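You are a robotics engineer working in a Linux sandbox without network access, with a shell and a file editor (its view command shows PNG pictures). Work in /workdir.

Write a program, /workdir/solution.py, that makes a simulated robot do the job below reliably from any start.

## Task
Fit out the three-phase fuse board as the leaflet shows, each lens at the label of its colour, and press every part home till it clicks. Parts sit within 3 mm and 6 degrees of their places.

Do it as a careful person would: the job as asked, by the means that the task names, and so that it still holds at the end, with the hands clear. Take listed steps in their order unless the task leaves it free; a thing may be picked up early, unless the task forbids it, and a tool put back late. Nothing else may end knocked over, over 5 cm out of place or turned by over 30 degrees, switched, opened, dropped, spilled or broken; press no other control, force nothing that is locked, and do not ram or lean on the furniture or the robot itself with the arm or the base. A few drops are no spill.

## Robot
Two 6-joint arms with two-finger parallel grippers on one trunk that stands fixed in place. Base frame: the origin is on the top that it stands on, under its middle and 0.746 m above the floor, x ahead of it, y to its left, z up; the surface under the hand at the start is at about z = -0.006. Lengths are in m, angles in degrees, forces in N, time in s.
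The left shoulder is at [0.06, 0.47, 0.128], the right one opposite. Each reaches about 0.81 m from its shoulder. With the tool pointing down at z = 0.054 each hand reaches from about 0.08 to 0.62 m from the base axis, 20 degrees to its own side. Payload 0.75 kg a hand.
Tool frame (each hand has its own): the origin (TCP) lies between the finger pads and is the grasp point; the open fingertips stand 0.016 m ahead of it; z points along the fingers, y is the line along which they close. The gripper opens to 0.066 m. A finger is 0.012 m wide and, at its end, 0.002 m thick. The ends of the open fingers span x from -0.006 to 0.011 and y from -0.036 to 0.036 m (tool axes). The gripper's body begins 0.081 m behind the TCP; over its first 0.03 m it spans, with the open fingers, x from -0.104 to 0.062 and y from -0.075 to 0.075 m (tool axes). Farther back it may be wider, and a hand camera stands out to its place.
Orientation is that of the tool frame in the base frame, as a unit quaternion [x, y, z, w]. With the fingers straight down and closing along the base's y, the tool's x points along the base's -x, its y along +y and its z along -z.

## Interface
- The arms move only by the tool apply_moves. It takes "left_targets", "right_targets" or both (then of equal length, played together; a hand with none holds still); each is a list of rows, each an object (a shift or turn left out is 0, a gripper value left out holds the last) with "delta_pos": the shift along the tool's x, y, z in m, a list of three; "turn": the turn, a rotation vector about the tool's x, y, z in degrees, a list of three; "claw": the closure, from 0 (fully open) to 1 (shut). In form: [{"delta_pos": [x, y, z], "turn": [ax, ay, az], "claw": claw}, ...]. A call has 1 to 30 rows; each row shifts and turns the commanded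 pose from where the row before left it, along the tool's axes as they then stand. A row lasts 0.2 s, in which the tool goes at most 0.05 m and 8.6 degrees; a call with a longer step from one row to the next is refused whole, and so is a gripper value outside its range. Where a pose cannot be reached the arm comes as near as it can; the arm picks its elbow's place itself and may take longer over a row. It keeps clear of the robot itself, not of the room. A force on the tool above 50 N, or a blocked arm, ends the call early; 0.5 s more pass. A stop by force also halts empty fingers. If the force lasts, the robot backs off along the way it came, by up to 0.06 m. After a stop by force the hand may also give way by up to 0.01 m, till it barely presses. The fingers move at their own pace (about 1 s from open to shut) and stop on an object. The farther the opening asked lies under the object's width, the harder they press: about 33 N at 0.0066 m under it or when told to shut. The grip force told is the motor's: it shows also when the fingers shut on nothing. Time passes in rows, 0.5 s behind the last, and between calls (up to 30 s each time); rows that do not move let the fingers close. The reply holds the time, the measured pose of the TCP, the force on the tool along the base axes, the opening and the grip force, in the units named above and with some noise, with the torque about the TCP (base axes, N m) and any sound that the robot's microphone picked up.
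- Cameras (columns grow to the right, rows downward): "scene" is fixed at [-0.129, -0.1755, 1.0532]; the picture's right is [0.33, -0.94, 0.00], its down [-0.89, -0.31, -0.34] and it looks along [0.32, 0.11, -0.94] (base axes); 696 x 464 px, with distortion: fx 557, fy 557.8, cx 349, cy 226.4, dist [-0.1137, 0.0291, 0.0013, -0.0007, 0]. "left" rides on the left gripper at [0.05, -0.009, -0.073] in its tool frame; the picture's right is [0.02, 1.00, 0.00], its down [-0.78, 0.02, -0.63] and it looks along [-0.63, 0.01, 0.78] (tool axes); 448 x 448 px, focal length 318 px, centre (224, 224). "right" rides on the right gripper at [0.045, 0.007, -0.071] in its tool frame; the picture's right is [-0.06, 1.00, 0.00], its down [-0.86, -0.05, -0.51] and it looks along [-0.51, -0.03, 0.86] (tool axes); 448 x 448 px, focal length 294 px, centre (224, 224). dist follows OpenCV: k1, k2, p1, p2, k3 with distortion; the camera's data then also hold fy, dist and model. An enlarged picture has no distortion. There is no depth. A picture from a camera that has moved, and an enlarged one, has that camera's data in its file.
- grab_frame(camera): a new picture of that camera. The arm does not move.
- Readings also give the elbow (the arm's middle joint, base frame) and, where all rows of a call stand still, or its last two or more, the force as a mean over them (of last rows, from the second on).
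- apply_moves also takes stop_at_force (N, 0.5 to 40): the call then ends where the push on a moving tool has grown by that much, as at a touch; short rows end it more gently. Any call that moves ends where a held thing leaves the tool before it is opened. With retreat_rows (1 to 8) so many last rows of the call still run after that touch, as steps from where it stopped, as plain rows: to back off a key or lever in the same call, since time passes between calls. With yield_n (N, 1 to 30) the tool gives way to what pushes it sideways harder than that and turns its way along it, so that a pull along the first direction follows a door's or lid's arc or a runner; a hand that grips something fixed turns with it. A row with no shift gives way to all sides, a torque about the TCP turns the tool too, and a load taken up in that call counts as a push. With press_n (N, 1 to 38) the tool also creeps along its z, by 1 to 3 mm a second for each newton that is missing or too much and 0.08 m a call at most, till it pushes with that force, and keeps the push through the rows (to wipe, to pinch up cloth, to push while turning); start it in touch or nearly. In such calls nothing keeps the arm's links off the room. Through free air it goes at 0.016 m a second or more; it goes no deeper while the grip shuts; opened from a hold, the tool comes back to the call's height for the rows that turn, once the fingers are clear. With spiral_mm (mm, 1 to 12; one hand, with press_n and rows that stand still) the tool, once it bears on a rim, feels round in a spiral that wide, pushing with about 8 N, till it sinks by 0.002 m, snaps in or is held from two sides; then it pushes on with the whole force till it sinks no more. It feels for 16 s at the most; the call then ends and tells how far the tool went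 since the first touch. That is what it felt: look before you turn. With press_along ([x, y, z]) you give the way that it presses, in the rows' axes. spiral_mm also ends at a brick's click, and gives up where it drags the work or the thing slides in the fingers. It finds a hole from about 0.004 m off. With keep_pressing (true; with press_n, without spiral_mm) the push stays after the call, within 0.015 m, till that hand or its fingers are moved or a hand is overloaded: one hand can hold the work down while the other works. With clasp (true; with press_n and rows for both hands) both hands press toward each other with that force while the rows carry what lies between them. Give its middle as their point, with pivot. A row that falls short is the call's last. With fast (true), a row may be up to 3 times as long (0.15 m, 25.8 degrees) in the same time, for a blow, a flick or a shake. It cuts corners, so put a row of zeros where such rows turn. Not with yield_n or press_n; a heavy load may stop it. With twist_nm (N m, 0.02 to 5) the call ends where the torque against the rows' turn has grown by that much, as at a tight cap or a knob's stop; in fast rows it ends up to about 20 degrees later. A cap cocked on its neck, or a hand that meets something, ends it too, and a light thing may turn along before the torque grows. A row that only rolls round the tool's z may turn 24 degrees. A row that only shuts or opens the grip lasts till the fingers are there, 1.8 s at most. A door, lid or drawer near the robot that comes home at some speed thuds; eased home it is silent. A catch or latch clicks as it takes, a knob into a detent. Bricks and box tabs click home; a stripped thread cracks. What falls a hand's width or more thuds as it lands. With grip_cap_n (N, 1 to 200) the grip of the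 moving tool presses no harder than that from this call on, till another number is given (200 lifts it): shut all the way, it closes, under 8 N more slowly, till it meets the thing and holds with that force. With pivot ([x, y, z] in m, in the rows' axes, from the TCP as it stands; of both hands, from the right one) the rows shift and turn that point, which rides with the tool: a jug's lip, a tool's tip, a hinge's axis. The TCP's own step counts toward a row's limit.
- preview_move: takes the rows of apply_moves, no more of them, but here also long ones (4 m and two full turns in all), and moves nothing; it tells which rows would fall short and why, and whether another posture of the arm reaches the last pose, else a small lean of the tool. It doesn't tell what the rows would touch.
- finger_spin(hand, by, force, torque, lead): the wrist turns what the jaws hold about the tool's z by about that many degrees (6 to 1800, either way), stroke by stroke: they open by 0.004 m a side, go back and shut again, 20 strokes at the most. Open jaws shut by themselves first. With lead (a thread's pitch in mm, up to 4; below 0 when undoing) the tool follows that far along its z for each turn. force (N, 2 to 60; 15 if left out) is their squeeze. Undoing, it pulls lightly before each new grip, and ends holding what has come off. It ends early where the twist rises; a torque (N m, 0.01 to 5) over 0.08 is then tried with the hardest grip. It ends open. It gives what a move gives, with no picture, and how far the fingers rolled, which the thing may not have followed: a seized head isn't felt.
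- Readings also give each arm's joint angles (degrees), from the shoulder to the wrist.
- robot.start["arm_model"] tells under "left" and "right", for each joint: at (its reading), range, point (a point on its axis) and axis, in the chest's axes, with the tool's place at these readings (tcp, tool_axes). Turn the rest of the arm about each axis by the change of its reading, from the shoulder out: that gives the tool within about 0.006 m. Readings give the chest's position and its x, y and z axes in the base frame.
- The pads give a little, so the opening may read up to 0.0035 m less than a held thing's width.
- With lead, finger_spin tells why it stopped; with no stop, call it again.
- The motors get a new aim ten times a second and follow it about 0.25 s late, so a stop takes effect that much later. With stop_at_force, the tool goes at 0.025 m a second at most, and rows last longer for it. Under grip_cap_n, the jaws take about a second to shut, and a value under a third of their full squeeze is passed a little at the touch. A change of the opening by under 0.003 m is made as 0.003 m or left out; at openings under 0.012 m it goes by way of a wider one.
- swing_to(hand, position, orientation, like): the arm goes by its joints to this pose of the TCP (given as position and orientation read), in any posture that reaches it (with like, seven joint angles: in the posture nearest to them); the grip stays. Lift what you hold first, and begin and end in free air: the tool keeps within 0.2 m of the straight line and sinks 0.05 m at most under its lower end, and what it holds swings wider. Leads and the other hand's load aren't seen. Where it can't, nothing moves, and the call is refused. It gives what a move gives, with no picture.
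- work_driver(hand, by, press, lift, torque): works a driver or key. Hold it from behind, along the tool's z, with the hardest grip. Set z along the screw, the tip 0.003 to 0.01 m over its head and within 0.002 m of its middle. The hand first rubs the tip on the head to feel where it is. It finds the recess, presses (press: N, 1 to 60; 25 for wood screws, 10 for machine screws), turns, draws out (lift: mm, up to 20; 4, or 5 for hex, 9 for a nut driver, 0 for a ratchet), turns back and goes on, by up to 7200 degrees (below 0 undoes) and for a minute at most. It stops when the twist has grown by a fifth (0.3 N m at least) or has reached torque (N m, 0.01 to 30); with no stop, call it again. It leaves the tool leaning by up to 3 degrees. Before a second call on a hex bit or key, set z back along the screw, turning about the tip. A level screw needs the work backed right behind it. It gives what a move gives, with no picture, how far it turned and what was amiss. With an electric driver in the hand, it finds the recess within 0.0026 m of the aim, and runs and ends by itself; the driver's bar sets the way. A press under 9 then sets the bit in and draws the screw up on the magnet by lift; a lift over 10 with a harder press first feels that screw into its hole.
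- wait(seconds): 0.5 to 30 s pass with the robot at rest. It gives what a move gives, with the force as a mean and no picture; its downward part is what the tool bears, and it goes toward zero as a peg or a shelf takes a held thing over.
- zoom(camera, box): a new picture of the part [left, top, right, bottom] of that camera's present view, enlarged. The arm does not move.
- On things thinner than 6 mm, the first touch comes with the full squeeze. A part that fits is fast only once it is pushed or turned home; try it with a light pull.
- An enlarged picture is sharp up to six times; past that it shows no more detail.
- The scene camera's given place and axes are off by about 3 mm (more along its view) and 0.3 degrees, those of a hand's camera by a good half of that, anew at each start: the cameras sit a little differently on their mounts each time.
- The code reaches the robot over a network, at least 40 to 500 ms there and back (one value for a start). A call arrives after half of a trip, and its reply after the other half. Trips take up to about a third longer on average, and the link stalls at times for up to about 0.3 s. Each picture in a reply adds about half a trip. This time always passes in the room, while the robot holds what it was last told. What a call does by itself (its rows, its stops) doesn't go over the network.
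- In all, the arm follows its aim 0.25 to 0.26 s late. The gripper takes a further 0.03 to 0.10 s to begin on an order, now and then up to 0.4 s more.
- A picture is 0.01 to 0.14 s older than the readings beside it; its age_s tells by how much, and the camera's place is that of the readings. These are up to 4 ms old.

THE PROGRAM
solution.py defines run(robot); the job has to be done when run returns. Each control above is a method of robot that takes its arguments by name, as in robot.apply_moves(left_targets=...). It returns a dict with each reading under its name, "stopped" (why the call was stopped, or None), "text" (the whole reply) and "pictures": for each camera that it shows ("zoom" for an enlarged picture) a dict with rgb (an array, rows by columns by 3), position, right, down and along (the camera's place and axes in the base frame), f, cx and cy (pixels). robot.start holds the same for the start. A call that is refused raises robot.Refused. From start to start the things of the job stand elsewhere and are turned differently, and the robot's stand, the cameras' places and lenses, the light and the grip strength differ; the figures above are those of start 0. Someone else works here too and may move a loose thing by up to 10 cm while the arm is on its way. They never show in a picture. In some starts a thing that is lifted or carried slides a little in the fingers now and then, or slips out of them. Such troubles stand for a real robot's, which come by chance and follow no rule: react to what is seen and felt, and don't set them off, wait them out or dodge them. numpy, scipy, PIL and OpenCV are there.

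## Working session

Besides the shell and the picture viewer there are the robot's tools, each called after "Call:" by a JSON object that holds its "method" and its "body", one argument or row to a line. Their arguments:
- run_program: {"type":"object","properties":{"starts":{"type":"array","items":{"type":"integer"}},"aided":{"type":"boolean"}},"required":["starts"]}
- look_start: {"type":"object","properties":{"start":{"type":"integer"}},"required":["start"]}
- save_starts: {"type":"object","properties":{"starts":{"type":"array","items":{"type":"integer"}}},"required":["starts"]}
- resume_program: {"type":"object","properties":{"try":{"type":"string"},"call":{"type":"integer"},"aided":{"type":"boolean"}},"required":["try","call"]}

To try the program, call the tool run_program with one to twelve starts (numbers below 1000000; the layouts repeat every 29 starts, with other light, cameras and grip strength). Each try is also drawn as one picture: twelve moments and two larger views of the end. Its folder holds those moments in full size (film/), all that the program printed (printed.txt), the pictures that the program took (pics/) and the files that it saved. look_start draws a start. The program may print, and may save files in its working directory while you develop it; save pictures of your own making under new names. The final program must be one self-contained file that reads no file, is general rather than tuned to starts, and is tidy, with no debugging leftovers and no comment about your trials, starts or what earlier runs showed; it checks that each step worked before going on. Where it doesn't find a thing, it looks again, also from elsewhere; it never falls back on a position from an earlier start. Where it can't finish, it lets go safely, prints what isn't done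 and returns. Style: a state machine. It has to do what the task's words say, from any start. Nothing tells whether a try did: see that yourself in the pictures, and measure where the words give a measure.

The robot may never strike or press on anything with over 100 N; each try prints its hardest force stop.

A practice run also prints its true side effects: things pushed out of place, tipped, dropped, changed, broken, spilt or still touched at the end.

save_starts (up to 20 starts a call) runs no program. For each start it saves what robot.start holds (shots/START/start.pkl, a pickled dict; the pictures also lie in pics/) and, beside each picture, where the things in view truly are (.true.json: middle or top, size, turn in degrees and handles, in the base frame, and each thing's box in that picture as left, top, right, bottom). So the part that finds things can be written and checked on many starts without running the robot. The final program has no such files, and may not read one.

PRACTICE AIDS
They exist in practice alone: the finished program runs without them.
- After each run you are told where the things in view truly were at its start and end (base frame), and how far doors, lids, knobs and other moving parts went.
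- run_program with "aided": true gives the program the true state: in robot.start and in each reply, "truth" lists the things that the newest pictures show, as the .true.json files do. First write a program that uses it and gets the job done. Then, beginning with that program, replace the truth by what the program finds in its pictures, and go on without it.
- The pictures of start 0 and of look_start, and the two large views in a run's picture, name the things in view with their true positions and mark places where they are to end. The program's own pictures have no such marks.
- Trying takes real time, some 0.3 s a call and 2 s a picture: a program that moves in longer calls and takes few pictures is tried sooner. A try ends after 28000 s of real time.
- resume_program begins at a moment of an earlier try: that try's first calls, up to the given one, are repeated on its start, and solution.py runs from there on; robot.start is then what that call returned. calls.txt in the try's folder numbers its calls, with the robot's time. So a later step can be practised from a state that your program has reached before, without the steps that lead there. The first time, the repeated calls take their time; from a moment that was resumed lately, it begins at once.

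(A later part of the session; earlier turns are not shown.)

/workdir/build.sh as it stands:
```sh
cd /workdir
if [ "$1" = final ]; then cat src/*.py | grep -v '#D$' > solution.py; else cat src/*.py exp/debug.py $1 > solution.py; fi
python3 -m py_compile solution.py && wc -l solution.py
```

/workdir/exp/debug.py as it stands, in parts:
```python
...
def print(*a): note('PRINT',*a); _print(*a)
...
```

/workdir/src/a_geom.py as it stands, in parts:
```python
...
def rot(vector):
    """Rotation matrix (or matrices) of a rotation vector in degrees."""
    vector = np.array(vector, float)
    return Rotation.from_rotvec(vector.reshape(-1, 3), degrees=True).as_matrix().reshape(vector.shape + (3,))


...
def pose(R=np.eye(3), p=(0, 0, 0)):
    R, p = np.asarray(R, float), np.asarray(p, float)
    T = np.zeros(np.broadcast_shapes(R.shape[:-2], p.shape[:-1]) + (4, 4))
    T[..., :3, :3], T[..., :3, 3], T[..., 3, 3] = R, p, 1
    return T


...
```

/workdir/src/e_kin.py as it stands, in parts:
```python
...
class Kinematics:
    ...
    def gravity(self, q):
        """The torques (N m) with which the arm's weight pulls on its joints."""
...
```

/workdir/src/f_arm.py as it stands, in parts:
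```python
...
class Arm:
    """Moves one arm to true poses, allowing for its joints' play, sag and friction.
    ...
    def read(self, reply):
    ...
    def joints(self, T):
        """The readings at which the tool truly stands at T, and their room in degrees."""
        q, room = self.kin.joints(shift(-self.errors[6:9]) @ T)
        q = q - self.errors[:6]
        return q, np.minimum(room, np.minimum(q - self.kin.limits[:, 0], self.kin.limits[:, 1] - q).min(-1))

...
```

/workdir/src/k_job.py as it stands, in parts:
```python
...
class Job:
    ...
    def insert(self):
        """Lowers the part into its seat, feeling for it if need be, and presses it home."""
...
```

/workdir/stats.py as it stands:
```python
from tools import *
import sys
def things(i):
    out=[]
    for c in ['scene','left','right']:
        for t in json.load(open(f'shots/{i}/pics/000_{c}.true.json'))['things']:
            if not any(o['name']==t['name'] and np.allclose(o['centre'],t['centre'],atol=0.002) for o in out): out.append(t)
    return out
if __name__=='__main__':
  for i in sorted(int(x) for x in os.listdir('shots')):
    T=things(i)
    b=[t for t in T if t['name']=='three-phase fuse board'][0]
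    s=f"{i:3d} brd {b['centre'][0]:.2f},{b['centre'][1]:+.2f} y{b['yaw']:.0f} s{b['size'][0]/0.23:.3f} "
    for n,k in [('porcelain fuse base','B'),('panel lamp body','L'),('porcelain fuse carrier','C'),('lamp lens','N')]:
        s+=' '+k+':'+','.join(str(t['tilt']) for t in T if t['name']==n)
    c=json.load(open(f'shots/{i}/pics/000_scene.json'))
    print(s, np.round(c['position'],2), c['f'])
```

Call:
{"method": "run_program", "body": {
  "starts": [0,14,28],
  "aided": true
}}

```text
start 0: the program ran to its end; ended at 906 s after 476 calls; force stops 0; side effects: none; picture: runs/012_start0/film.png
truly, at the start (base frame, m): porcelain fuse base middle [0.27, 0.265, 0.016], turned 151.0 degrees; porcelain fuse base middle [0.383, 0.148, 0.023], turned -89.0 degrees; porcelain fuse base middle [0.384, 0.083, 0.023], turned -89.0 degrees; panel lamp body middle [0.441, -0.256, 0.027], turned 14.0 degrees; panel lamp body middle [0.448, -0.457, 0.027], turned 22.0 degrees; panel lamp body middle [0.196, -0.313, 0.016], turned -99.0 degrees; porcelain fuse carrier middle [0.16, -0.086, 0.009], turned 117.0 degrees; porcelain fuse carrier middle [0.269, 0.113, 0.02], turned 91.0 degrees; porcelain fuse carrier middle [0.276, 0.078, 0.026], turned -89.0 degrees; lamp lens middle [0.243, -0.378, 0.018], turned 43.0 degrees; lamp lens middle [0.254, -0.489, 0.006], turned -155.0 degrees; lamp lens middle [0.283, -0.316, 0.018], turned 94.0 degrees; three-phase fuse board middle [0.337, -0.104, 0.027], turned -89.0 degrees; fuse board kit board middle [0.337, -0.104, 0.012], turned -89.0 degrees; yellow link lead middle [0.297, -0.647, -0.001]; fuse board leaflet middle [0.584, -0.158, 0.123], turned -88.0 degrees
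truly, at the end (base frame, m): porcelain fuse base middle [0.308, -0.035, 0.055], turned 92.0 degrees; porcelain fuse base middle [0.311, -0.172, 0.055], turned 91.0 degrees; porcelain fuse base middle [0.309, -0.103, 0.055], turned 91.0 degrees; panel lamp body middle [0.384, -0.033, 0.046], turned 15.0 degrees; panel lamp body middle [0.386, -0.102, 0.046], turned 143.0 degrees; panel lamp body middle [0.387, -0.17, 0.046], turned -114.0 degrees; porcelain fuse carrier middle [0.117, -0.301, 0.009], turned 119.0 degrees; porcelain fuse carrier middle [0.269, 0.113, 0.02], turned 91.0 degrees; porcelain fuse carrier middle [0.276, 0.078, 0.026], turned -89.0 degrees; lamp lens middle [0.243, -0.378, 0.018], turned 43.0 degrees; lamp lens middle [0.254, -0.489, 0.006], turned -155.0 degrees; lamp lens middle [0.283, -0.316, 0.018], turned 94.0 degrees; yellow link plug middle [0.192, 0.443, -0.001], turned 68.0 degrees; yellow link lead middle [0.251, 0.388, -0.003]; yellow link plug middle [0.179, 0.384, -0.001], turned 87.0 degrees; yellow link plug middle [0.237, -0.645, -0.001], turned 81.0 degrees

start 14: the program ran to its end; ended at 1194 s after 901 calls; force stops 1, the hardest at 61 N; side effects: none; picture: runs/012_start14/film.png
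truly, at the start (base frame, m): porcelain fuse base middle [0.282, 0.343, 0.012], turned -107.0 degrees; porcelain fuse base middle [0.553, 0.235, 0.015], turned 3.0 degrees; porcelain fuse base middle [0.415, 0.155, 0.027], turned 129.0 degrees; panel lamp body middle [0.445, -0.292, 0.031], turned -74.0 degrees; panel lamp body middle [0.096, -0.194, 0.014], turned -75.0 degrees; panel lamp body middle [0.427, -0.408, 0.031], turned 67.0 degrees; porcelain fuse carrier middle [0.194, -0.043, 0.018], turned -130.0 degrees; porcelain fuse carrier middle [0.476, 0.333, 0.016], turned 42.0 degrees; porcelain fuse carrier middle [0.324, 0.086, 0.024], turned -111.0 degrees; lamp lens middle [0.247, -0.317, 0.021], turned 118.0 degrees; lamp lens middle [0.203, -0.346, 0.021], turned 154.0 degrees; lamp lens middle [0.303, -0.256, 0.021], turned 123.0 degrees; three-phase fuse board middle [0.356, -0.071, 0.031], turned -94.0 degrees; fuse board kit board middle [0.356, -0.071, 0.016], turned -94.0 degrees; fuse board leaflet middle [0.611, -0.056, 0.131], turned -96.0 degrees; yellow link lead middle [0.331, 0.416, 0.001]
truly, at the end (base frame, m): porcelain fuse base middle [0.329, -0.068, 0.06], turned 86.0 degrees; porcelain fuse base middle [0.324, -0.139, 0.06], turned -94.0 degrees; porcelain fuse base middle [0.334, 0.004, 0.06], turned 86.0 degrees; panel lamp body middle [0.417, -0.066, 0.066], turned 8.0 degrees; panel lamp body middle [0.168, -0.328, 0.019], turned 103.0 degrees; panel lamp body middle [0.414, -0.002, 0.051], turned -103.0 degrees; porcelain fuse carrier middle [0.194, -0.042, 0.018], turned -130.0 degrees; porcelain fuse carrier middle [0.476, 0.333, 0.016], turned 42.0 degrees; porcelain fuse carrier middle [0.325, 0.087, 0.024], turned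 -111.0 degrees; lamp lens middle [0.247, -0.317, 0.021], turned 118.0 degrees; lamp lens middle [0.203, -0.346, 0.021], turned 154.0 degrees; lamp lens middle [0.304, -0.256, 0.021], turned 123.0 degrees; yellow link plug middle [0.186, -0.544, 0.001], turned 82.0 degrees; yellow link lead middle [0.26, -0.574, 0.0]; yellow link plug middle [0.205, -0.634, 0.001], turned 123.0 degrees

start 28: the program ran to its end; ended at 1086 s after 772 calls; force stops 0; side effects: none; picture: runs/012_start28/film.png
truly, at the start (base frame, m): porcelain fuse base middle [0.432, 0.297, 0.017], turned -39.0 degrees; porcelain fuse base middle [0.389, 0.191, 0.025], turned 85.0 degrees; porcelain fuse base middle [0.4, 0.122, 0.025], turned 82.0 degrees; panel lamp body middle [0.351, -0.221, 0.031], turned 109.0 degrees; panel lamp body middle [0.196, -0.053, 0.029], turned -56.0 degrees; panel lamp body middle [0.312, -0.305, 0.03], turned 104.0 degrees; porcelain fuse carrier middle [0.28, 0.35, 0.011], turned 31.0 degrees; porcelain fuse carrier middle [0.188, 0.3, 0.011], turned 139.0 degrees; porcelain fuse carrier middle [0.278, 0.137, 0.028], turned -95.0 degrees; lamp lens middle [0.263, -0.211, 0.02], turned 40.0 degrees; lamp lens middle [0.179, -0.445, 0.009], turned 136.0 degrees; lamp lens middle [0.245, -0.284, 0.02], turned 13.0 degrees; three-phase fuse board middle [0.317, -0.047, 0.029], turned -95.0 degrees; fuse board kit board middle [0.317, -0.047, 0.015], turned -95.0 degrees; fuse board leaflet middle [0.573, -0.04, 0.13], turned -99.0 degrees; yellow link plug middle [0.293, 0.43, 0.002], turned 145.0 degrees
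truly, at the end (base frame, m): porcelain fuse base middle [0.292, -0.045, 0.056], turned -95.0 degrees; porcelain fuse base middle [0.286, -0.111, 0.056], turned 85.0 degrees; porcelain fuse base middle [0.297, 0.022, 0.056], turned -95.0 degrees; panel lamp body middle [0.366, -0.051, 0.048], turned 105.0 degrees; panel lamp body middle [0.371, 0.015, 0.048], turned -2.0 degrees; panel lamp body middle [0.36, -0.118, 0.048], turned -36.0 degrees; porcelain fuse carrier middle [0.286, -0.111, 0.077], turned 85.0 degrees; porcelain fuse carrier middle [0.292, -0.045, 0.077], turned 85.0 degrees; porcelain fuse carrier middle [0.298, 0.022, 0.078], turned -95.0 degrees; lamp lens middle [0.263, -0.211, 0.02], turned 40.0 degrees; lamp lens middle [0.179, -0.445, 0.009], turned 137.0 degrees; lamp lens middle [0.245, -0.284, 0.02], turned 13.0 degrees; yellow link plug middle [0.207, 0.48, 0.002], turned 115.0 degrees; yellow link plug middle [0.293, 0.43, 0.002], turned 145.0 degrees; yellow link lead middle [0.3, 0.509, -0.001]; yellow link plug middle [0.178, -0.522, 0.002], turned 26.0 degrees
```

```bash
cd /workdir
for s in 0 14 28; do grep -E "END|PRINT" runs/012_start$s/log.txt | sort | uniq -c; done; sed -n 1,135p runs/012_start0/log.txt | grep -v recognise | cut -c1-170
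```

```text
      1   END 905.9 cpu 71.9 real 929.0 pics 107
      1   PRINT Not fitted (counted from the left): fuse carrier 1, fuse carrier 2, fuse carrier 3, lens 1, lens 2, lens 3
     36   PRINT approach: the right arm was stopped on its way
      1   END 1193.9 cpu 181.0 real 1419.7 pics 383
      1   PRINT Not fitted (counted from the left): lamp body 2, lamp body 3, fuse carrier 1, fuse carrier 2, fuse carrier 3, lens 1, lens 2, lens 3
      4   PRINT align: the part does not come over its seat
      1   PRINT align: the right arm was stopped
     12   PRINT grasp: the left arm was stopped
     11   PRINT grasp: the right arm was stopped
      1   PRINT insert: the lamp body cannot be made out in the fingers
      1   PRINT insert: the lamp body does not enter its seat
      3   PRINT route: the lamp body cannot be made out in the fingers
      1   PRINT search: the left arm was stopped on its way
      1   END 1085.8 cpu 152.5 real 1336.8 pics 338
      1   PRINT Not fitted (counted from the left): fuse carrier 2, lens 1, lens 2, lens 3
      2   PRINT insert: the fuse carrier does not enter its seat
0 t0 STATE locate
  tips left 1 [-1.7 0.8 -0.4]
  tips right 1 [0.1 0.7 1.4]
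  find 0.94
6 t11 STATE calibrate
  cal left 0.93 1 3.38 [338 -100 46] 95.1 [-0.2 0.1 0.0 2.5 0.9 -0.1]
  cal left 0.94 2 0.97 [338 -99 48] 94.8 [-0.3 0.1 0.0 2.9 1.0 -0.8]
  cal left 1 3 0.26 [338 -99 48] 94.6 [-0.3 0.1 0.0 2.9 1.1 -0.8]
  cal right 0.92 1 3.53 [341 -100 47] 94.7 [0.4 0.1 -0.1 -1.9 -1.9 -0.4]
  cal right 0.99 2 2.27 [338 -102 48] 94.6 [0.8 0.1 -0.0 -2.1 -1.3 0.2]
  cal right 0.99 3 0.29 [338 -102 48] 94.6 [0.8 0.1 0.0 -2.1 -1.3 0.3]
  labels (0 1 2) [1.3 0.0 -0.6 -1.8 5.2 -4.2 -0.6 -0.7 2.3]
19 t43 STATE survey
  search [0.32 -0.14 0.01] 1 6.98
  search [0.24 0.22 0.01] 0 4.21
  search [0.24 -0.44 0.01] 1 3.51
  search [0.22 0.40 0.01] 0 5.05
  search [0.20 -0.02 0.01] 0 11.4
  part lamp None [443 -256 29] 1.36 0.82 lamp 0 [1.7 0.1 2.5]
  part lens 2 [288 -317 23] 0.77 1 lens 0 [5.3 -0.8 4.6]
  part lamp None [452 -457 30] 3.76 0.81 lamp 0 [3.8 0.4 2.9]
  part base None [386 85 26] 0.52 0.96 base 0 [1.6 1.9 2.7]
  part base None [384 149 26] 0.35 0.99 base 0 [0.8 1.1 3.2]
  part carrier None [279 79 30] 0.29 0.92 carrier 0 [2.8 1.3 3.8]
  part carrier None [271 114 22] 110.6 0.96 carrier 111 [2.2 0.6 2.5]
  part lamp None [202 -311 21] 1.34 0.82 lamp 0 [5.7 2.1 4.9]
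  part base None [268 265 18] 16.2 0.98 base 15 [-1.6 0.0 2.4]
  part lens 0 [245 -379 23] 0.31 0.98 lens 0 [2.0 -1.0 5.1]
  part lens 1 [257 -488 13] 1.28 1 lens 0 [2.8 1.1 6.8]
  part carrier None [162 -85 12] 104.1 0.89 carrier 111 [2.3 1.5 3.1]
72 t134 STATE choose
  choose base 2 9.66 left [0.38 0.15 0.03] tilt 0.35 y(0,12)p0 lean 0.35
72 t134 STATE approach
  refit 0.99 230.6 1 [-1.4 0.4 -2.2] [0.4 1.2 0.1]
74 t150 STATE grasp
  pre [1.1 -0.5 -18.3]
  at [-0.04 -0.22 0.07] [-0.04 0.16 0.11] [0.6 -1.8 2.8]
  closed 33.5 34.1
79 t160 STATE route
  hold 0.95 [-0.15 -0.03 0.25] [0.49 -0.27 -0.09] 33.5 34.1
  route inf 9.63 60.4
80 t160 STATE set_down
  set down [0.12 -0.20 0.01] 29.0 28.5
  down [0.3 -0.1 -3.0] [1.5 1.4 3.8]
85 t172 STATE choose
  choose base 2 9.66 left [0.39 0.08 0.03] tilt 0.52 y(0,12)p0 lean 0.52
85 t172 STATE approach
  refit 0.99 228.7 1 [-1.2 -0.2 -1.6] [0.23 0.88 0.02]
87 t177 STATE grasp
  pre [0.3 -0.9 -20.2]
  at [-0.12 0.27 -0.50] [0.12 -0.30 0.10] [0.2 -1.6 3.8]
  closed 33.5 34.1
92 t187 STATE route
  hold 0.98 [-0.08 -0.07 0.99] [0.55 0.27 0.00] 33.5 34.1
  route inf 9.63 60.4
93 t187 STATE set_down
  set down [0.12 0.05 0.01] 29.0 28.5
  down [-0.1 -0.1 -2.7] [1.1 -4.7 8.0]
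98 t200 STATE choose
  choose base 2 0.83 right [0.12 -0.20 0.01] tilt 29.0 y(0,12)p0 lean 29.0
98 t200 STATE approach
  refit 1 241.2 1 [-1.6 0.6 -3.0] [0.5 1.1 -0.6]
101 t210 STATE grasp
  pre [-0.5 -0.0 -20.2]
  at [1.1 -0.3 0.2] [0.10 0.20 0.12] [-0.2 1.6 3.7]
  closed 33.8 34.1
106 t220 STATE route
  hold 0.83 [-2.8 -0.1 0.8] [-0.7 -1.9 -0.3] 33.8 34.1
  route 0.02 9.63 50.7
107 t220 STATE align
  hover right [48 11 98 3 74 47] lean 2
  hold 0.81 [0.05 0.07 -0.45] [-0.26 -0.31 0.06] 33.8 34.1
  board 1 654.9 [0.20 -0.26 -0.76] [-0.51 0.19 -0.15]
  hold 0.81 [0.01 -0.09 0.28] [0.14 0.15 -0.01] 33.8 34.1
  board 0.99 764.6 [-0.04 -0.02 -0.68] [-0.59 -0.00 -0.06]
  miss 0.73 kin [-0.4 0.1 11.1] seen [-0.5 -0.3 10.8] [-0.21 0.59 -0.17]
112 t230 STATE insert
  in [2.2 -0.5 -0.8] 8.51 [2.2 0.6 6.3]
  in [2.3 -0.2 -0.8] [0.4 1.3 7.5]
  push 12.0 [0.6 2.0 18.4] [2.5 -0.3 -1.6] [0.11 -0.63 0.05]
  [ 116 apply_moves ['heard: snap']
  push 24.0 [-2.0 -0.5 25.6] [1.9 -0.5 -3.0] [0.01 -0.74 0.18]
  hold 0.96 [1.3 -0.0 -2.3] [0.28 0.15 0.12] 33.8 34.1
  board 0.99 754.5 [0.17 -0.04 -0.91] [-0.47 0.10 -0.09]
  HOME base True [-0.38 -0.47 -0.01] [-0.29 -0.63 0.08]
120 t244 STATE verify
  board 1 827.0 [0.05 -0.21 -0.25] [-0.20 0.06 -0.11]
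  verify True 1 [0.14 -0.14 0.63] [-0.13 -0.20 0.06]
121 t244 STATE choose
  choose base 1 0.83 right [0.12 0.05 0.01] tilt 29.0 y(0,12)p0 lean 29.0
121 t244 STATE approach
  refit 0.95 219.9 1 [1.2 1.8 -4.1] [0.3 -1.5 -0.3]
123 t249 STATE grasp
  pre [-0.8 0.1 -20.3]
  at [-0.0 1.2 -1.1] [-0.25 -0.12 -0.28] [-1.9 -7.9 1.0]
  closed 33.5 34.1
128 t259 STATE route
  hold 0.89 [1.4 -0.2 1.4] [0.7 1.6 -0.1] 33.5 34.1
  route 0.01 9.63 50.7
129 t259 STATE align
  hover right [54 19 87 1 74 54] lean 2.12
```

```bash
cd /workdir && grep -n -m3 -B6 "PRINT approach" runs/012_start0/log.txt | cut -c1-330 | head -24; echo; grep -hE "HOME|miss| in \[|spiral" runs/012_start28/log.txt | cut -c1-150
```

```text
330-  set down [0.12 -0.30 0.01] 43.0 18.5
331-  down [0.0 0.0 -2.8] [-2.3 0.3 17.1]
332-294 t573 STATE choose
333-  choose carrier 2 1.83 right [0.12 -0.30 0.01] tilt 43.0 y(0,16)p0 lean 43.0
334-294 t573 STATE approach
335-  [ 295 apply_moves ["right hand out of reach, approached as far as the arm can: row 10 (row 10: the arm would meet the robot's body; short by 0.01 m and 10.0 degrees)"]
336:  PRINT approach: the right arm was stopped on its way
337-295 t577 STATE recover
338-299 t584 STATE choose
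339-  choose carrier 2 1.83 right [0.12 -0.30 0.01] tilt 43.0 y(0,16)p0 lean 43.0
340-299 t584 STATE approach
341-  [ 300 apply_moves ["right hand out of reach, approached as far as the arm can: row 5 (row 5: the arm would meet the robot's body; short by 0.005 m and 3.0 degrees)"]
342:  PRINT approach: the right arm was stopped on its way
343-300 t586 STATE recover
344-304 t593 STATE choose
345-  choose carrier 2 1.83 right [0.12 -0.30 0.01] tilt 43.0 y(0,16)p0 lean 43.0
346-304 t593 STATE approach
347-  [ 305 apply_moves ["right hand out of reach, approached as far as the arm can: row 4 (row 4: the arm would meet the robot's body; short by 0.009 m and 1.0 degrees)"]
348:  PRINT approach: the right arm was stopped on its way

  miss 0.57 kin [-0.3 0.3 11.7] seen [-0.5 0.2 11.4] [0.15 0.43 -0.05]
  in [0.1 0.4 1.3] 8.25 [2.2 0.3 9.7]
  in [0.2 0.4 1.3] [1.1 2.5 12.8]
  HOME base True [0.23 -0.10 -0.71] [0.36 0.14 0.17]
  miss 0.49 kin [0.5 -0.4 9.2] seen [-0.0 -0.5 9.5] [0.14 0.06 -0.07]
  in [0.5 -0.1 1.9] 8.25 [4.4 -9.0 9.2]
  in [0.6 -0.2 1.8] [3.2 -7.2 12.2]
  HOME base True [0.13 -0.15 -0.51] [-0.01 -0.08 0.29]
  miss 0.66 kin [0.1 0.0 12.5] seen [-0.6 -0.2 12.4] [0.08 0.28 0.14]
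  in [0.5 0.1 1.7] 8.25 [2.0 -5.6 12.6]
  in [0.5 0.1 1.8] [0.9 -2.5 11.1]
  HOME base True [0.21 0.09 -0.69] [-0.53 0.17 -0.07]
  miss 1.38 kin [-0.1 0.9 26.7] seen [-0.9 0.4 26.5] [0.45 0.79 -0.11]
  miss 1.96 kin [0.2 -1.4 24.3] seen [-0.4 -1.9 24.1] [0.06 0.20 0.14]
  miss 1.51 kin [-0.5 0.8 21.1] seen [-1.4 0.4 20.8] [-0.26 0.23 0.09]
  miss 1.81 kin [-0.7 -0.4 24.9] seen [-1.4 -0.9 24.3] [0.10 0.34 0.14]
  in [-1.3 0.7 12.6] 22.0 [1.9 -2.1 3.2]
  in [-1.0 0.7 1.9] [4.8 -6.6 12.0]
  HOME lamp True [0.97 0.29 -0.68] [0.3 2.0 -0.4]
  miss 1.07 kin [0.1 -0.4 24.8] seen [-0.0 -0.9 25.0] [-0.43 -0.24 0.01]
  miss 1.17 kin [1.1 -0.5 25.4] seen [0.9 -0.7 25.4] [-0.25 0.41 0.25]
  miss 0.63 kin [0.1 1.0 28.5] seen [-0.1 0.6 28.5] [-0.02 -0.12 0.10]
  in [-0.1 0.5 9.8] 22.0 [0.8 2.2 3.5]
  in [0.45 0.72 0.66] [3.2 3.3 12.2]
  HOME lamp True [-1.6 -0.1 3.2] [-0.1 14.0 1.1]
  miss 0.56 kin [1.3 0.0 23.2] seen [0.7 -0.2 23.7] [0.68 0.51 -0.09]
  in [-1.1 0.6 12.5] 22.0 [1.5 2.6 4.0]
  in [-1.0 0.6 1.8] [-0.4 -0.2 8.7]
  HOME lamp True [0.79 0.23 -0.40] [-0.1 1.9 0.9]
  miss 2.19 kin [-0.5 -0.3 12.2] seen [-2.1 -0.2 11.6] [0.14 0.45 0.47]
  miss 1.62 kin [-0.6 -0.7 13.5] seen [-1.6 -0.1 13.0] [-0.15 -0.02 0.06]
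  miss 0.63 kin [1.2 -0.2 14.9] seen [-0.7 0.2 15.0] [0.24 -0.43 0.04]
  in [1.2 3.8 10.8] 11.9 [-0.8 -1.1 12.4]
  spiral [7.2 -4.9 10.0] [6.7 5.8 9.1]
  miss 1.88 kin [-0.8 1.1 14.6] seen [-1.1 1.4 14.8] [0.15 0.57 -0.02]
  miss 1.11 kin [-0.6 -0.4 15.7] seen [-1.0 0.3 15.9] [0.38 -0.01 -0.14]
  miss 1.48 kin [0.0 -0.2 14.4] seen [-1.5 0.1 13.8] [0.31 -0.01 0.08]
  miss 1.11 kin [-0.1 0.4 13.9] seen [-1.1 0.4 14.2] [-0.46 -0.01 0.05]
  in [1.4 4.1 10.7] 11.9 [0.7 0.6 14.2]
  spiral [7.5 -3.8 10.2] [7.2 6.6 10.5]
  miss 0.93 kin [-0.6 0.1 14.2] seen [-0.8 -0.1 15.1] [-0.07 0.74 -0.05]
  miss 1.22 kin [-0.5 -0.3 14.8] seen [-0.8 -0.4 15.2] [-0.2 1.7 -0.1]
  miss 0.84 kin [0.2 0.5 14.8] seen [0.3 -0.2 14.6] [-0.2 -2.1 0.3]
  miss 1.5 kin [-0.5 -0.1 14.0] seen [-1.0 -0.2 14.3] [0.2 2.3 -0.2]
  in [-0.8 0.7 7.2] 11.9 [0.5 0.6 12.9]
  in [-0.9 0.7 6.7] [0.6 0.2 17.0]
  HOME carrier True [2.2 0.4 -4.1] [0.4 16.0 -0.1]
  miss 2.38 kin [1.7 -0.8 14.4] seen [1.8 -1.0 14.2] [-0.63 -0.88 0.38]
  miss 1.7 kin [-1.2 -0.1 14.2] seen [-1.4 -0.4 14.5] [0.1 1.3 0.1]
  miss 0.86 kin [-0.9 0.3 14.4] seen [-0.9 0.1 14.4] [-0.06 0.00 0.08]
  miss 0.49 kin [-0.1 -0.3 15.1] seen [-0.2 -0.5 15.0] [0.14 0.17 -0.02]
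  in [0.0 0.4 7.0] 11.9 [0.9 1.1 9.2]
  in [-0.1 0.5 5.9] [0.3 0.6 15.7]
  HOME carrier True [1.5 0.6 -3.6] [1.0 21.1 0.5]
  miss 2.42 kin [-1.7 -0.3 16.8] seen [-2.3 -0.5 17.3] [0.10 0.10 -0.29]
  miss 1.81 kin [-0.3 0.1 11.7] seen [-1.7 0.0 12.0] [-0.26 0.33 0.04]
  miss 1.46 kin [-0.8 0.4 13.8] seen [-1.5 0.1 13.3] [0.28 -0.07 0.10]
  miss 1.01 kin [-0.6 0.1 13.3] seen [-1.0 0.1 13.0] [-0.17 -0.06 0.08]
  in [-0.9 -0.0 7.3] 11.9 [-3.0 3.6 10.4]
  in [-1.1 0.2 6.2] [1.4 -3.2 15.4]
  HOME carrier True [4.4 -0.2 -5.0] [-0.5 14.1 0.2]
```

```bash
cd /workdir && grep -vE "recognise|board|hold 0.[789]|hold 1|STATE (choose|approach|grasp|route|verify)|cal |pre |part |push" runs/012_start14/log.txt | cut -c1-200 | sed -n 8,120p
```

```text
  search [0.34 0.04 0.01] 0 3.43
  search [0.24 -0.26 0.01] 1 4.88
  search [0.32 0.28 0.01] 0 7.44
  choose base 2 14.5 left [0.55 0.23 0.02] tilt 90.3 z(0,12)p90 lean 15.2
  refit 0.96 185.7 1 [1.1 1.3 -2.4] [-1.9 -0.4 0.2]
  at [-1.4 -0.3 0.9] [-0.36 -0.03 -0.22] [-0.2 0.0 2.2]
  closed 23.2 23.7
  route inf 13.3 inf
83 t111 STATE set_down
  set down [0.12 0.10 0.01] 42.0 50.2
  down [0.8 -1.5 -3.2] [0.8 0.7 6.6]
  choose base 2 0.83 right [0.12 0.10 0.02] tilt 29.0 y(0,13)p0 lean 29.0
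  refit 0.99 228.3 0.79 [2.4 5.2 -4.4] [-0.00 0.24 -0.73]
  at [0.08 0.23 0.32] [0.05 -0.05 -0.11] [-1.5 -11.0 2.7]
  closed 35.1 35.6
  route 0 9.64 50.8
97 t138 STATE align
  hover right [49 14 92 4 74 57] lean 0.54
  miss 1.14 kin [-1.1 0.0 9.8] seen [-1.1 0.0 10.0] [-0.04 0.42 0.08]
  miss 0.84 kin [-0.8 -0.1 11.5] seen [-0.8 0.0 11.4] [-0.18 0.48 -0.10]
  miss 0.48 kin [0.1 -0.1 11.3] seen [0.4 -0.3 11.5] [0.03 0.05 -0.03]
108 t149 STATE insert
  in [-0.37 0.12 0.86] 8.9 [0.8 -0.3 10.6]
  in [-0.20 0.18 0.64] [3.1 1.8 12.5]
  [ 111 apply_moves ['heard: snap']
  HOME base True [-1.1 0.9 -1.4] [-0.7 1.9 -0.2]
  verify True 1 [-0.18 -0.19 0.82] [-0.11 0.37 0.29]
  choose base 1 5.42 left [0.28 0.34 0.02] tilt 29.6 y(0,13)p20 lean 35.0
  refit 1 282.5 1 [-0.1 1.2 -1.7] [-0.48 -0.09 0.01]
  [ 121 apply_moves ["left hand out of reach, approached as far as the arm can: row 3 (row 3: the arm would meet the robot's body; short by 0.006 m and 0.0 degrees)"]
  PRINT grasp: the left arm was stopped
121 t168 STATE recover
  choose base 1 5.45 left [0.28 0.34 0.01] tilt 30.0 y(0,13)p20 lean 35.5
  refit 1 269.2 1 [-0.01 -0.04 0.10] [-0.08 0.01 0.01]
  [ 129 apply_moves ["left hand out of reach, approached as far as the arm can: row 3 (row 3: the arm would meet the robot's body; short by 0.006 m and 0.0 degrees)"]
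  PRINT grasp: the left arm was stopped
129 t180 STATE recover
  choose base 1 5.46 left [0.28 0.34 0.01] tilt 30.1 y(0,13)p20 lean 35.6
  refit 0.99 281.2 1 [-0.00 0.00 -0.18] [-0.17 0.11 -0.04]
  [ 137 apply_moves ["left hand out of reach, approached as far as the arm can: row 2 (row 2: the arm would meet the robot's body; short by 0.006 m and 0.0 degrees)"]
  PRINT grasp: the left arm was stopped
137 t193 STATE recover
  choose base 1 5.47 left [0.28 0.34 0.01] tilt 30.3 y(0,13)p20 lean 35.7
  refit 1 267.4 1 [-0.19 -0.05 0.03] [-0.07 0.15 -0.06]
  [ 145 apply_moves ["left hand out of reach, approached as far as the arm can: row 2 (row 2: the arm would meet the robot's body; short by 0.008 m and 0.0 degrees)"]
  PRINT grasp: the left arm was stopped
145 t205 STATE recover
  choose base 1 5.47 left [0.28 0.34 0.01] tilt 30.4 y(0,13)p20 lean 35.7
  refit 1 265.5 1 [-0.03 -0.03 -0.10] [0.18 -0.24 0.14]
  [ 153 apply_moves ["left hand out of reach, approached as far as the arm can: row 2 (row 2: the arm would meet the robot's body; short by 0.006 m and 0.0 degrees)"]
  PRINT grasp: the left arm was stopped
153 t217 STATE recover
  choose base 1 5.46 left [0.28 0.34 0.01] tilt 30.2 y(0,13)p20 lean 35.7
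  refit 0.99 263.5 1 [0.01 -0.01 0.34] [-0.00 0.14 -0.14]
  [ 161 apply_moves ["left hand out of reach, approached as far as the arm can: row 3 (row 3: the arm would meet the robot's body; short by 0.004 m and 0.0 degrees)"]
  PRINT grasp: the left arm was stopped
161 t230 STATE recover
  choose base 1 5.46 left [0.28 0.34 0.01] tilt 30.2 y(0,13)p20 lean 35.6
  refit 1 266.3 1 [0.05 0.26 -0.20] [0.12 -0.18 0.13]
  [ 169 apply_moves ["left hand out of reach, approached as far as the arm can: row 2 (row 2: the arm would meet the robot's body; short by 0.006 m and 0.0 degrees)"]
  PRINT grasp: the left arm was stopped
169 t240 STATE recover
  choose base 1 5.46 left [0.28 0.34 0.01] tilt 30.0 y(0,13)p20 lean 35.5
  refit 0.99 275.3 1 [-0.07 -0.29 -0.05] [-0.34 0.48 -0.32]
  [ 177 apply_moves ["left hand out of reach, approached as far as the arm can: row 3 (row 3: the arm would meet the robot's body; short by 0.005 m and 0.0 degrees)"]
  PRINT grasp: the left arm was stopped
177 t253 STATE recover
  choose base 1 5.47 left [0.28 0.34 0.01] tilt 30.5 y(0,13)p20 lean 35.7
  refit 0.99 266.5 1 [0.05 0.24 -0.09] [0.18 -0.34 0.25]
  [ 185 apply_moves ["left hand out of reach, approached as far as the arm can: row 3 (row 3: the arm would meet the robot's body; short by 0.005 m and 0.0 degrees)"]
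  PRINT grasp: the left arm was stopped
185 t265 STATE recover
  choose base 1 5.46 left [0.28 0.34 0.01] tilt 30.2 y(0,13)p20 lean 35.7
  refit 1 267.5 1 [-0.09 -0.07 0.10] [0.10 -0.08 0.02]
  [ 193 apply_moves ["left hand out of reach, approached as far as the arm can: row 2 (row 2: the arm would meet the robot's body; short by 0.006 m and 0.0 degrees)"]
  PRINT grasp: the left arm was stopped
193 t277 STATE recover
  choose base 1 5.46 left [0.28 0.34 0.01] tilt 30.1 y(0,13)p20 lean 35.6
  refit 1 267.6 1 [0.12 -0.12 0.01] [0.06 0.04 -0.04]
  [ 201 apply_moves ["left hand out of reach, approached as far as the arm can: row 3 (row 3: the arm would meet the robot's body; short by 0.006 m and 0.0 degrees)"]
  PRINT grasp: the left arm was stopped
201 t290 STATE recover
  choose base 1 5.45 left [0.28 0.34 0.01] tilt 30.1 y(0,13)p20 lean 35.5
  refit 1 266.7 1 [0.20 0.13 0.04] [-0.26 -0.16 0.16]
  [ 209 apply_moves ["left hand out of reach, approached as far as the arm can: row 2 (row 2: the arm would meet the robot's body; short by 0.006 m and 0.0 degrees)"]
  PRINT grasp: the left arm was stopped
209 t302 STATE recover
  choose base 1 5.46 left [0.28 0.34 0.01] tilt 30.3 y(0,13)p20 lean 35.7
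  refit 0.98 273.0 1 [0.7 -2.2 -0.2] [-5.2 -1.2 1.6]
  at [-0.4 -1.7 -1.1] [0.10 -0.43 0.21] [1.8 -0.2 4.0]
  closed 36.2 35.6
  route 4.36 9.92 55.0
221 t321 STATE align
  hover left [-69 50 33 15 87 117] lean 18.2
  miss 1.77 kin [-0.6 0.9 11.7] seen [-0.2 1.6 12.4] [0.72 -0.41 -0.10]
  miss 1.48 kin [-0.6 0.5 12.1] seen [-0.6 1.2 12.5] [0.61 -0.10 0.12]
  miss 0.38 kin [-0.0 -0.4 7.5] seen [0.2 0.2 8.0] [0.16 -0.40 -0.02]
232 t334 STATE insert
  in [-0.2 -0.2 1.8] 8.9 [8.0 -21.1 1.7]
  in [-0.5 -0.2 1.6] [3.3 -12.6 6.2]
  [ 236 apply_moves ['heard: snap']
  HOME base True [0.14 0.03 -0.56] [0.43 -0.37 0.30]
  verify True 1 [0.17 -0.15 0.74] [-0.03 -0.23 0.31]
  choose base 0 0 left [0.41 0.15 0.03] tilt 1.02 y(0,13)p0 lean 1.02
  refit 1 271.7 1 [1.2 -1.0 -1.3] [-0.07 -0.05 -0.14]
  at [-0.17 -0.21 -0.30] [0.05 -0.10 -0.03] [0.2 -0.4 3.3]
  closed 35.4 35.6
  route 0 9.64 50.8
249 t356 STATE align
  hover left [-60 41 47 -0 91 -53] lean 0.8
  miss 0.79 kin [0.3 -0.6 11.0] seen [-0.5 -0.4 12.0] [-0.37 0.76 -0.11]
254 t361 STATE insert
  in [-0.1 -0.2 1.4] 8.9 [4.0 -5.0 7.7]
```

```bash
cd /workdir && grep -vE "recognise|board|hold 0.[789]|hold 1|STATE (choose|approach|grasp|route|verify|recover|search)|cal |pre |part " runs/012_start14/log.txt | cut -c1-230 | awk '/choose lamp/{f=1} f' | awk '!/refit|choose|robot.s body|PRINT grasp/ || c++<12' | head -90
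```

```text
  choose lamp 0 4.53 right [0.10 -0.20 0.02] tilt 70.8 y(0,7)p20 lean 50.8
  refit 0.95 158.6 1 [0.8 2.4 -3.7] [-7.1 -1.2 -3.2]
  at [-1.2 -0.6 -0.0] [0.17 0.07 0.06] [3.1 1.6 3.2]
  closed 36.5 37.2
  route 1.86 8.96 43.9
272 t394 STATE align
  hover right [55 34 64 -7 66 -144] lean 19.8
  miss 0.63 kin [-0.5 0.2 24.8] seen [-0.2 0.4 25.4] [0.40 -0.11 0.13]
277 t400 STATE insert
  in [-5.2 0.9 19.8] 23.7 [5.3 6.5 8.3]
  [ 279 apply_moves ['the right tool went since the first touch: [0.0056, 0.0026, -0.0058]', 'stopped in row 10 (right hand): it sank and bears again, or is held from two sides; the commanded pose is now the measured one']
  spiral [-12.5 0.9 14.2] [0.8 1.8 -0.7]
  in [-13.9 -0.4 13.3] [6.4 7.2 7.6]
  push 12.0 [7.6 6.9 15.4] [-13.8 -0.0 12.9] [-3.0 -24.8 -1.0]
  push 24.0 [5.1 3.1 21.3] [-11.0 0.1 7.8] [-3.7 -26.1 -1.6]
  push 36.0 [12.9 13.7 29.3] [-9.5 0.2 5.4] [-4.8 -27.0 -1.9]
  push 44.9 [13.6 14.3 35.0] [-4.7 1.1 -0.9] [-4.5 -28.4 -2.0]
  push 49.8 [7.7 5.3 36.5] [-4.6 1.2 -1.1] [-4.5 -28.5 -2.1]
  push 53.6 [12.1 11.2 41.6] [-4.5 1.3 -1.2] [-4.7 -28.6 -2.0]
  hold 0.32 [-3.2 -0.2 5.1] [0.1 -20.0 0.2] 35.1 37.2
  PRINT insert: the lamp body cannot be made out in the fingers
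  hold 0.34 [6.3 -0.7 -5.5] [0.7 -24.1 1.3] 35.1 37.2
  PRINT route: the lamp body cannot be made out in the fingers
  hold 0.32 [6.2 -0.7 -5.1] [0.5 -24.4 0.9] 34.8 37.2
  PRINT route: the lamp body cannot be made out in the fingers
  hold 0.33 [-2.6 -0.4 4.2] [0.0 -19.9 0.1] 34.8 37.2
  PRINT route: the lamp body cannot be made out in the fingers
298 t426 STATE set_down
  set down [0.12 -0.30 0.02] 0 46.7
  down [0.4 -0.1 -5.6] [1.1 1.5 2.8]
  choose lamp 0 0.56 right [0.44 -0.29 0.03] tilt 2.02 y(0,6)p10 lean 7.98
  refit 0.97 180.2 1 [0.3 1.3 -4.9] [0.88 -0.65 -0.05]
  at [0.43 -0.81 0.78] [0.24 -0.19 0.13] [0.5 0.9 3.2]
  closed 36.5 37.2
  route inf 8.7 43.8
311 t448 STATE set_down
  set down [0.12 -0.20 0.02] 0 10.5
  down [1.5 0.7 -1.0] [0.9 -2.4 14.6]
  choose lamp 0 0.57 right [0.43 -0.41 0.04] tilt 1.36 y(0,6)p10 lean 8.65
  refit 0.98 179.9 1 [0.4 -1.5 -7.3] [-0.39 0.10 -0.03]
  at [0.00 0.13 0.54] [0.03 -0.15 0.24] [1.7 0.2 3.7]
  closed 36.5 37.2
  route 0.35 8.66 43.8
324 t469 STATE align
  hover right [54 45 41 -1 86 -148] lean 8.63
  miss 1.3 kin [0.0 -0.3 28.0] seen [0.8 0.5 27.8] [0.68 -0.63 0.10]
  miss 1.49 kin [0.0 1.1 26.4] seen [0.2 1.3 26.4] [0.47 -0.21 -0.01]
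  miss 2.16 kin [1.6 -0.7 26.5] seen [2.1 -0.3 26.8] [0.22 -0.19 0.04]
  miss 0.76 kin [-0.4 0.2 26.3] seen [-0.1 0.7 26.5] [0.21 -0.23 0.05]
338 t484 STATE insert
  in [-0.7 0.2 13.5] 23.7 [9.4 12.2 1.4]
  [ 340 apply_moves ['heard: snap']
  in [-0.8 0.3 -1.2] [2.9 5.2 6.8]
  HOME lamp True [-1.3 0.3 2.0] [-0.3 -2.4 -0.3]
  verify True 0.95 [0.6 -0.3 -2.5] [-0.9 -1.2 0.1]
  choose lamp 1 0 right [0.12 -0.20 0.02] tilt 0 y(0,5)p0 lean 0
  refit 0.9 155.1 1 [2.6 1.1 -4.1] [0.3 -1.8 0.1]
  at [-0.22 -0.86 -0.61] [-0.24 -0.14 0.15] [0.6 1.7 3.2]
  closed 36.5 37.2
  route 0.04 8.01 43.8
353 t505 STATE align
  hover right [48 35 60 1 84 56] lean 2.91
  miss 1.24 kin [0.9 0.5 26.4] seen [1.0 0.6 26.5] [-0.36 -0.13 -0.49]
  miss 0.87 kin [0.1 -0.8 27.2] seen [-0.1 -0.8 27.0] [-0.15 0.11 -0.00]
  miss 0.46 kin [0.2 -0.3 26.3] seen [0.4 0.0 26.2] [-0.12 -0.04 -0.01]
364 t516 STATE insert
  in [1.3 1.1 22.9] 23.7 [2.9 3.6 15.0]
  [ 366 apply_moves ['the right tool went since the first touch: [-0.0118, -0.0013, -0.0098]', 'stopped in row 10 (right hand): it sank and bears again, or is held from two sides; the commanded pose is now the measured one']
  spiral [-10.3 -0.4 13.2] [2.1 2.3 3.1]
  in [-8.1 0.0 16.2] [0.1 -1.0 15.3]
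  push 12.0 [-1.4 -0.6 19.7] [-9.7 0.8 11.0] [3.5 -29.1 0.1]
  push 24.0 [-6.9 -7.2 25.6] [-9.5 0.7 10.7] [3.5 -29.2 -0.0]
  push 35.5 [4.4 6.4 32.3] [-9.5 0.5 6.0] [3.3 -28.9 -0.1]
  push 42.3 [5.4 7.3 34.6] [-10.6 -0.0 1.0] [3.0 -28.6 0.6]
  push 47.4 [4.1 5.7 38.0] [-10.6 -0.2 1.0] [2.8 -28.8 0.6]
  push 50.4 [10.5 14.6 46.1] [-10.6 -0.2 0.9] [2.8 -28.8 0.6]
  HOME lamp False [6.5 1.0 -11.5] [2.4 -43.1 -0.3]
  verify False 0.26 [-0.36 0.57 0.01] [0.27 0.11 0.01]
  search [0.38 -0.14 0.01] 1 5.62
  choose lamp 1 0 right [0.12 -0.30 0.02] tilt 0 y(0,5)p0 lean 0
  refit 0.21 -86.4 1 [-2.1 -1.1 3.2] [-1.4 0.8 -0.0]
  search [0.14 -0.32 0.01] 1 4.93
  choose lamp 1 6.03 right [0.12 -0.30 0.02] tilt 70.1 y(0,7)p30 lean 40.1
  refit 0.94 155.5 1 [1.4 1.0 -1.8] [6.8 -3.5 2.7]
  at [-0.93 -0.40 -0.02] [-0.03 -0.39 0.18] [2.4 -1.1 2.5]
  closed 22.0 23.7
  route 4.05 8.81 41.7
442 t621 STATE align
  hover right [58 43 49 -24 98 -70] lean 28.9
  miss 8.65 kin [-7.9 -1.6 40.2] seen [-7.8 -1.2 40.9] [-1.0 1.3 -0.6]
```

```bash
cd /workdir && cat > exp/moves.py <<'EOF'
import sys; sys.path.insert(0,'/workdir')
from dev import *
def moves(d):
    L=pickle.load(open(d+'/log.pkl','rb'))
    class R: start=L['start']
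    arms={s:Arm(R,s) for s in ('left','right')}; cmd={s:None for s in arms}; out=[]
    for n,(name,kw,r) in enumerate(L['log'],1):
        if name=='swing_to':
            s=kw['hand']; cmd[s]=pose(Rotation.from_quat(kw['orientation']).as_matrix(),kw['position']); arms[s].read(r)
        elif name=='apply_moves':
            s='left' if 'left_targets' in kw else 'right'; a=arms[s]; q0=a.q.copy(); a.read(r)
            if r['stopped'] or 'out of reach' in r['text'] or 'press_n' in kw: cmd[s]=None
            if cmd[s] is None: continue
            P=[cmd[s]]
            for row in kw[s+'_targets']: P.append(P[-1]@pose(rot(row.get('turn',[0,0,0])),row['delta_pos']))
            cmd[s]=P[-1]; out.append(dict(n=n,side=s,arm=a,aims=a.kin.joints(np.array(P))[0],q0=q0,q=a.q.copy(),fast='fast' in kw,force=a.force,g=a.kin.gravity(a.q),t=r['clock']))
    return out
if __name__=='__main__':
    np.set_printoptions(precision=2,sign=' ',floatmode='fixed')
    for m in moves(sys.argv[1]):
        if int(sys.argv[2])<=m['n']<=int(sys.argv[3]): print(m['n'],len(m['aims']),'dq',m['q']-m['q0'],'q-aim',m['q']-m['aims'][-1])
EOF
grep -n "STATE align\|STATE insert" runs/012_start28/log.txt | head -12 | tr '\n' ' '; echo; python3 exp/moves.py runs/012_start14 273 278;  python3 exp/moves.py runs/012_start14 325 339; python3 exp/moves.py runs/012_start14 354 365
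```

```text
89:92 t146 STATE align 96:97 t154 STATE insert 118:114 t178 STATE align 125:119 t185 STATE insert 147:135 t206 STATE align 154:140 t214 STATE insert 288:260 t390 STATE align 304:274 t405 STATE insert 334:301 t446 STATE align 347:312 t457 STATE insert 374:331 t482 STATE align 381:336 t490 STATE insert 
273 15 dq [  3.52  22.31 -57.74 -48.25 -17.44 -12.64] q-aim [-0.34  0.24  1.72  0.04 -0.08  0.28]
275 3 dq [-0.19  1.97 -2.48  1.18  2.44 -0.60] q-aim [ 0.29  0.04  2.05 -0.00 -0.59  0.31]
276 4 dq [-0.04  1.10  0.11 -0.36 -0.72  0.03] q-aim [ 0.20  0.62  0.22  0.13  0.09 -0.54]
278 7 dq [-0.23  0.04  1.26 -0.34 -2.58  0.98] q-aim [-0.11  0.37 -0.67 -0.40 -0.16 -0.03]
325 19 dq [  44.81   31.09  -56.43   -3.36    8.90 -146.07] q-aim [-0.18  0.89  0.81  0.16 -0.16  0.61]
327 3 dq [-0.40  0.15  1.82  0.50 -1.31 -0.39] q-aim [ 0.32  2.47 -0.17 -0.12  0.08  0.22]
328 4 dq [-0.01 -0.16  1.21  0.09 -1.12 -0.01] q-aim [-0.28  2.54 -0.49  0.35  0.36 -0.41]
330 3 dq [-0.21 -0.73  0.47  0.45 -0.29 -0.01] q-aim [ 0.23  2.59 -0.30  0.02  0.31 -0.24]
331 4 dq [-0.03 -0.44  1.98 -0.14 -1.87 -0.02] q-aim [-0.47  2.12  0.39  0.34 -0.20 -0.50]
333 3 dq [ 0.01 -0.31 -1.17  0.02  1.16  0.00] q-aim [ 0.05  2.11  1.51 -0.35 -0.30  0.26]
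334 4 dq [ 0.01  0.03  1.61  0.56 -1.36 -0.04] q-aim [ 0.20  0.45  0.33 -0.06 -0.01 -0.03]
336 3 dq [-0.23  0.71 -2.84  0.27  2.22 -0.22] q-aim [ 0.26  0.77  0.80 -0.02  0.26  0.24]
337 4 dq [-0.00 -0.13  1.81 -0.07 -1.77 -0.02] q-aim [-0.37  2.33  0.00  0.32  0.14 -0.59]
339 7 dq [ 0.06 -0.09  2.64 -0.19 -2.72  0.53] q-aim [-0.20  2.16 -0.48 -0.05  0.48 -0.30]
354 15 dq [-28.63  43.84 -69.43  -0.57  24.68 -24.29] q-aim [ 0.23  0.53  0.94  0.08  0.25  0.38]
356 3 dq [ 0.03 -0.08  2.17 -0.27 -2.30  0.02] q-aim [-0.28  0.40  0.15  0.17  0.17 -0.60]
357 4 dq [ 0.00  0.61  0.57 -0.08 -1.09  0.56] q-aim [-0.10  0.64 -0.16 -0.11  0.23 -0.17]
359 3 dq [ 0.01 -0.58 -0.60  0.38  0.89 -0.59] q-aim [ 0.37  2.17  0.90 -0.08  0.14  0.35]
360 4 dq [-0.15  0.01  1.42 -0.06 -1.34 -0.17] q-aim [ 0.31  0.48  0.04  0.03  0.23  0.07]
362 3 dq [ 0.03 -0.37 -0.78  0.12  0.80 -0.08] q-aim [-0.32  1.93  1.26  0.13 -0.12 -0.03]
363 4 dq [-0.02  0.42  0.80 -0.14 -1.04 -0.03] q-aim [-0.18  0.50  0.10  0.14  0.15 -0.40]
365 7 dq [ 0.01 -0.29  1.17 -0.03 -1.78  0.11] q-aim [-0.18 -0.21 -0.62 -0.06  0.73 -0.29]
```

```bash
cd /workdir && cat > exp/lag.py <<'EOF'
import sys; sys.path.insert(0,'/workdir/exp')
from moves import *
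np.set_printoptions(precision=2,sign=' ',floatmode='fixed')
for st in (0,14,28):
  M=moves(f'runs/012_start{st}')
  for side in ('left','right'):
    m=[x for x in M if x['side']==side and abs(x['force'][2])<5.5]
    q=np.array([x['q'] for x in m]); dq=q-np.array([x['q0'] for x in m]); e=q-np.array([x['aims'][-1] for x in m]); g=np.array([x['g'] for x in m]); slow=np.array([not x['fast'] for x in m])
    out=[];RR=np.full(q.shape,np.nan)
    for j in range(6):
        k=slow&(np.abs(dq[:,j])>0.3); w=np.sign(dq[k,j]); A=np.c_[np.ones(k.sum()),g[k,j],-w,-w*np.abs(g[k,j])]
        c=np.linalg.lstsq(A,e[k,j],rcond=None)[0]; r=e[k,j]-A@c; RR[k,j]=r
        fs=np.arange(0.02,6,0.003); P=np.abs(np.exp(2j*np.pi*fs[:,None]*q[k,j])@r)**2/len(r)/r.var()
        out.append(f'   j{j} n{k.sum()} {c} sd {r.std():.2f} ac {np.corrcoef(r[1:],r[:-1])[0,1]:.2f} period {1/fs[P.argmax()]:.3f} pw {P.max():.1f}')
    k=~np.isnan(RR[:,[1,2,4]]).any(1); print(st,side,np.corrcoef(RR[k][:,[1,2,4]].T)[[0,0,1],[1,2,2]])
    if side=='right' and st>0: print('\n'.join(out))
    else: print(out[1]);print(out[2])
EOF
python3 exp/lag.py
```

```text
0 left [-0.70  0.24 -0.48]
   j1 n19 [-6.18  0.76 -5.56  0.65] sd 0.24 ac 0.22 period 6.211 pw 5.8
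   j2 n22 [-1.57  0.71 -0.80  0.40] sd 0.35 ac 0.08 period 0.231 pw 7.3
0 right [-0.69  0.52 -0.82]
   j1 n43 [-0.24  0.17 -0.13  0.10] sd 0.18 ac 0.37 period 0.498 pw 9.5
   j2 n48 [ 0.21  0.14  0.96 -0.11] sd 0.24 ac 0.49 period 0.365 pw 8.0
14 left [-0.75  0.50 -0.53]
   j1 n30 [-0.03  0.13  0.19  0.05] sd 0.29 ac -0.25 period 0.315 pw 7.5
   j2 n34 [-47.77  11.76 -46.92  11.48] sd 0.43 ac -0.01 period 2.088 pw 6.3
14 right [-0.13 -0.14 -0.79]
   j0 n56 [-0.01  0.00  0.39  0.00] sd 0.16 ac -0.08 period 5.988 pw 5.1
   j1 n91 [-0.07  0.15  0.12  0.07] sd 0.20 ac 0.10 period 0.404 pw 6.8
   j2 n93 [-0.09  0.18  0.26  0.08] sd 0.25 ac -0.10 period 4.785 pw 6.8
   j3 n62 [ 0.03  0.74  0.00  0.74] sd 0.22 ac 0.06 period 0.293 pw 6.0
   j4 n101 [ 0.04  0.16  0.04  0.08] sd 0.24 ac 0.04 period 1.484 pw 5.2
   j5 n67 [  0.06 -42.49   0.27 -10.84] sd 0.31 ac 0.23 period 0.227 pw 6.9
28 left [-0.80  0.60 -0.81]
   j1 n97 [ 0.27  0.12 -0.07  0.09] sd 0.20 ac 0.14 period 0.283 pw 7.4
   j2 n113 [-0.34  0.27  0.77 -0.07] sd 0.31 ac 0.13 period 0.191 pw 6.8
28 right [-0.64  0.49 -0.81]
   j0 n28 [-0.13  0.00  0.30  0.00] sd 0.13 ac 0.08 period 0.521 pw 8.6
   j1 n57 [ 0.26  0.10 -0.00  0.08] sd 0.15 ac -0.04 period 14.706 pw 8.3
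   j2 n63 [-0.41  0.29  0.12  0.11] sd 0.21 ac 0.06 period 0.357 pw 9.7
   j3 n42 [-0.13 -0.34  0.11  0.09] sd 0.26 ac -0.09 period 7.634 pw 5.0
   j4 n65 [-0.08  0.30  0.12  0.18] sd 0.20 ac 0.02 period 12.500 pw 6.6
   j5 n37 [-0.00 -0.19  0.21 15.20] sd 0.25 ac 0.03 period 0.366 pw 7.0
```

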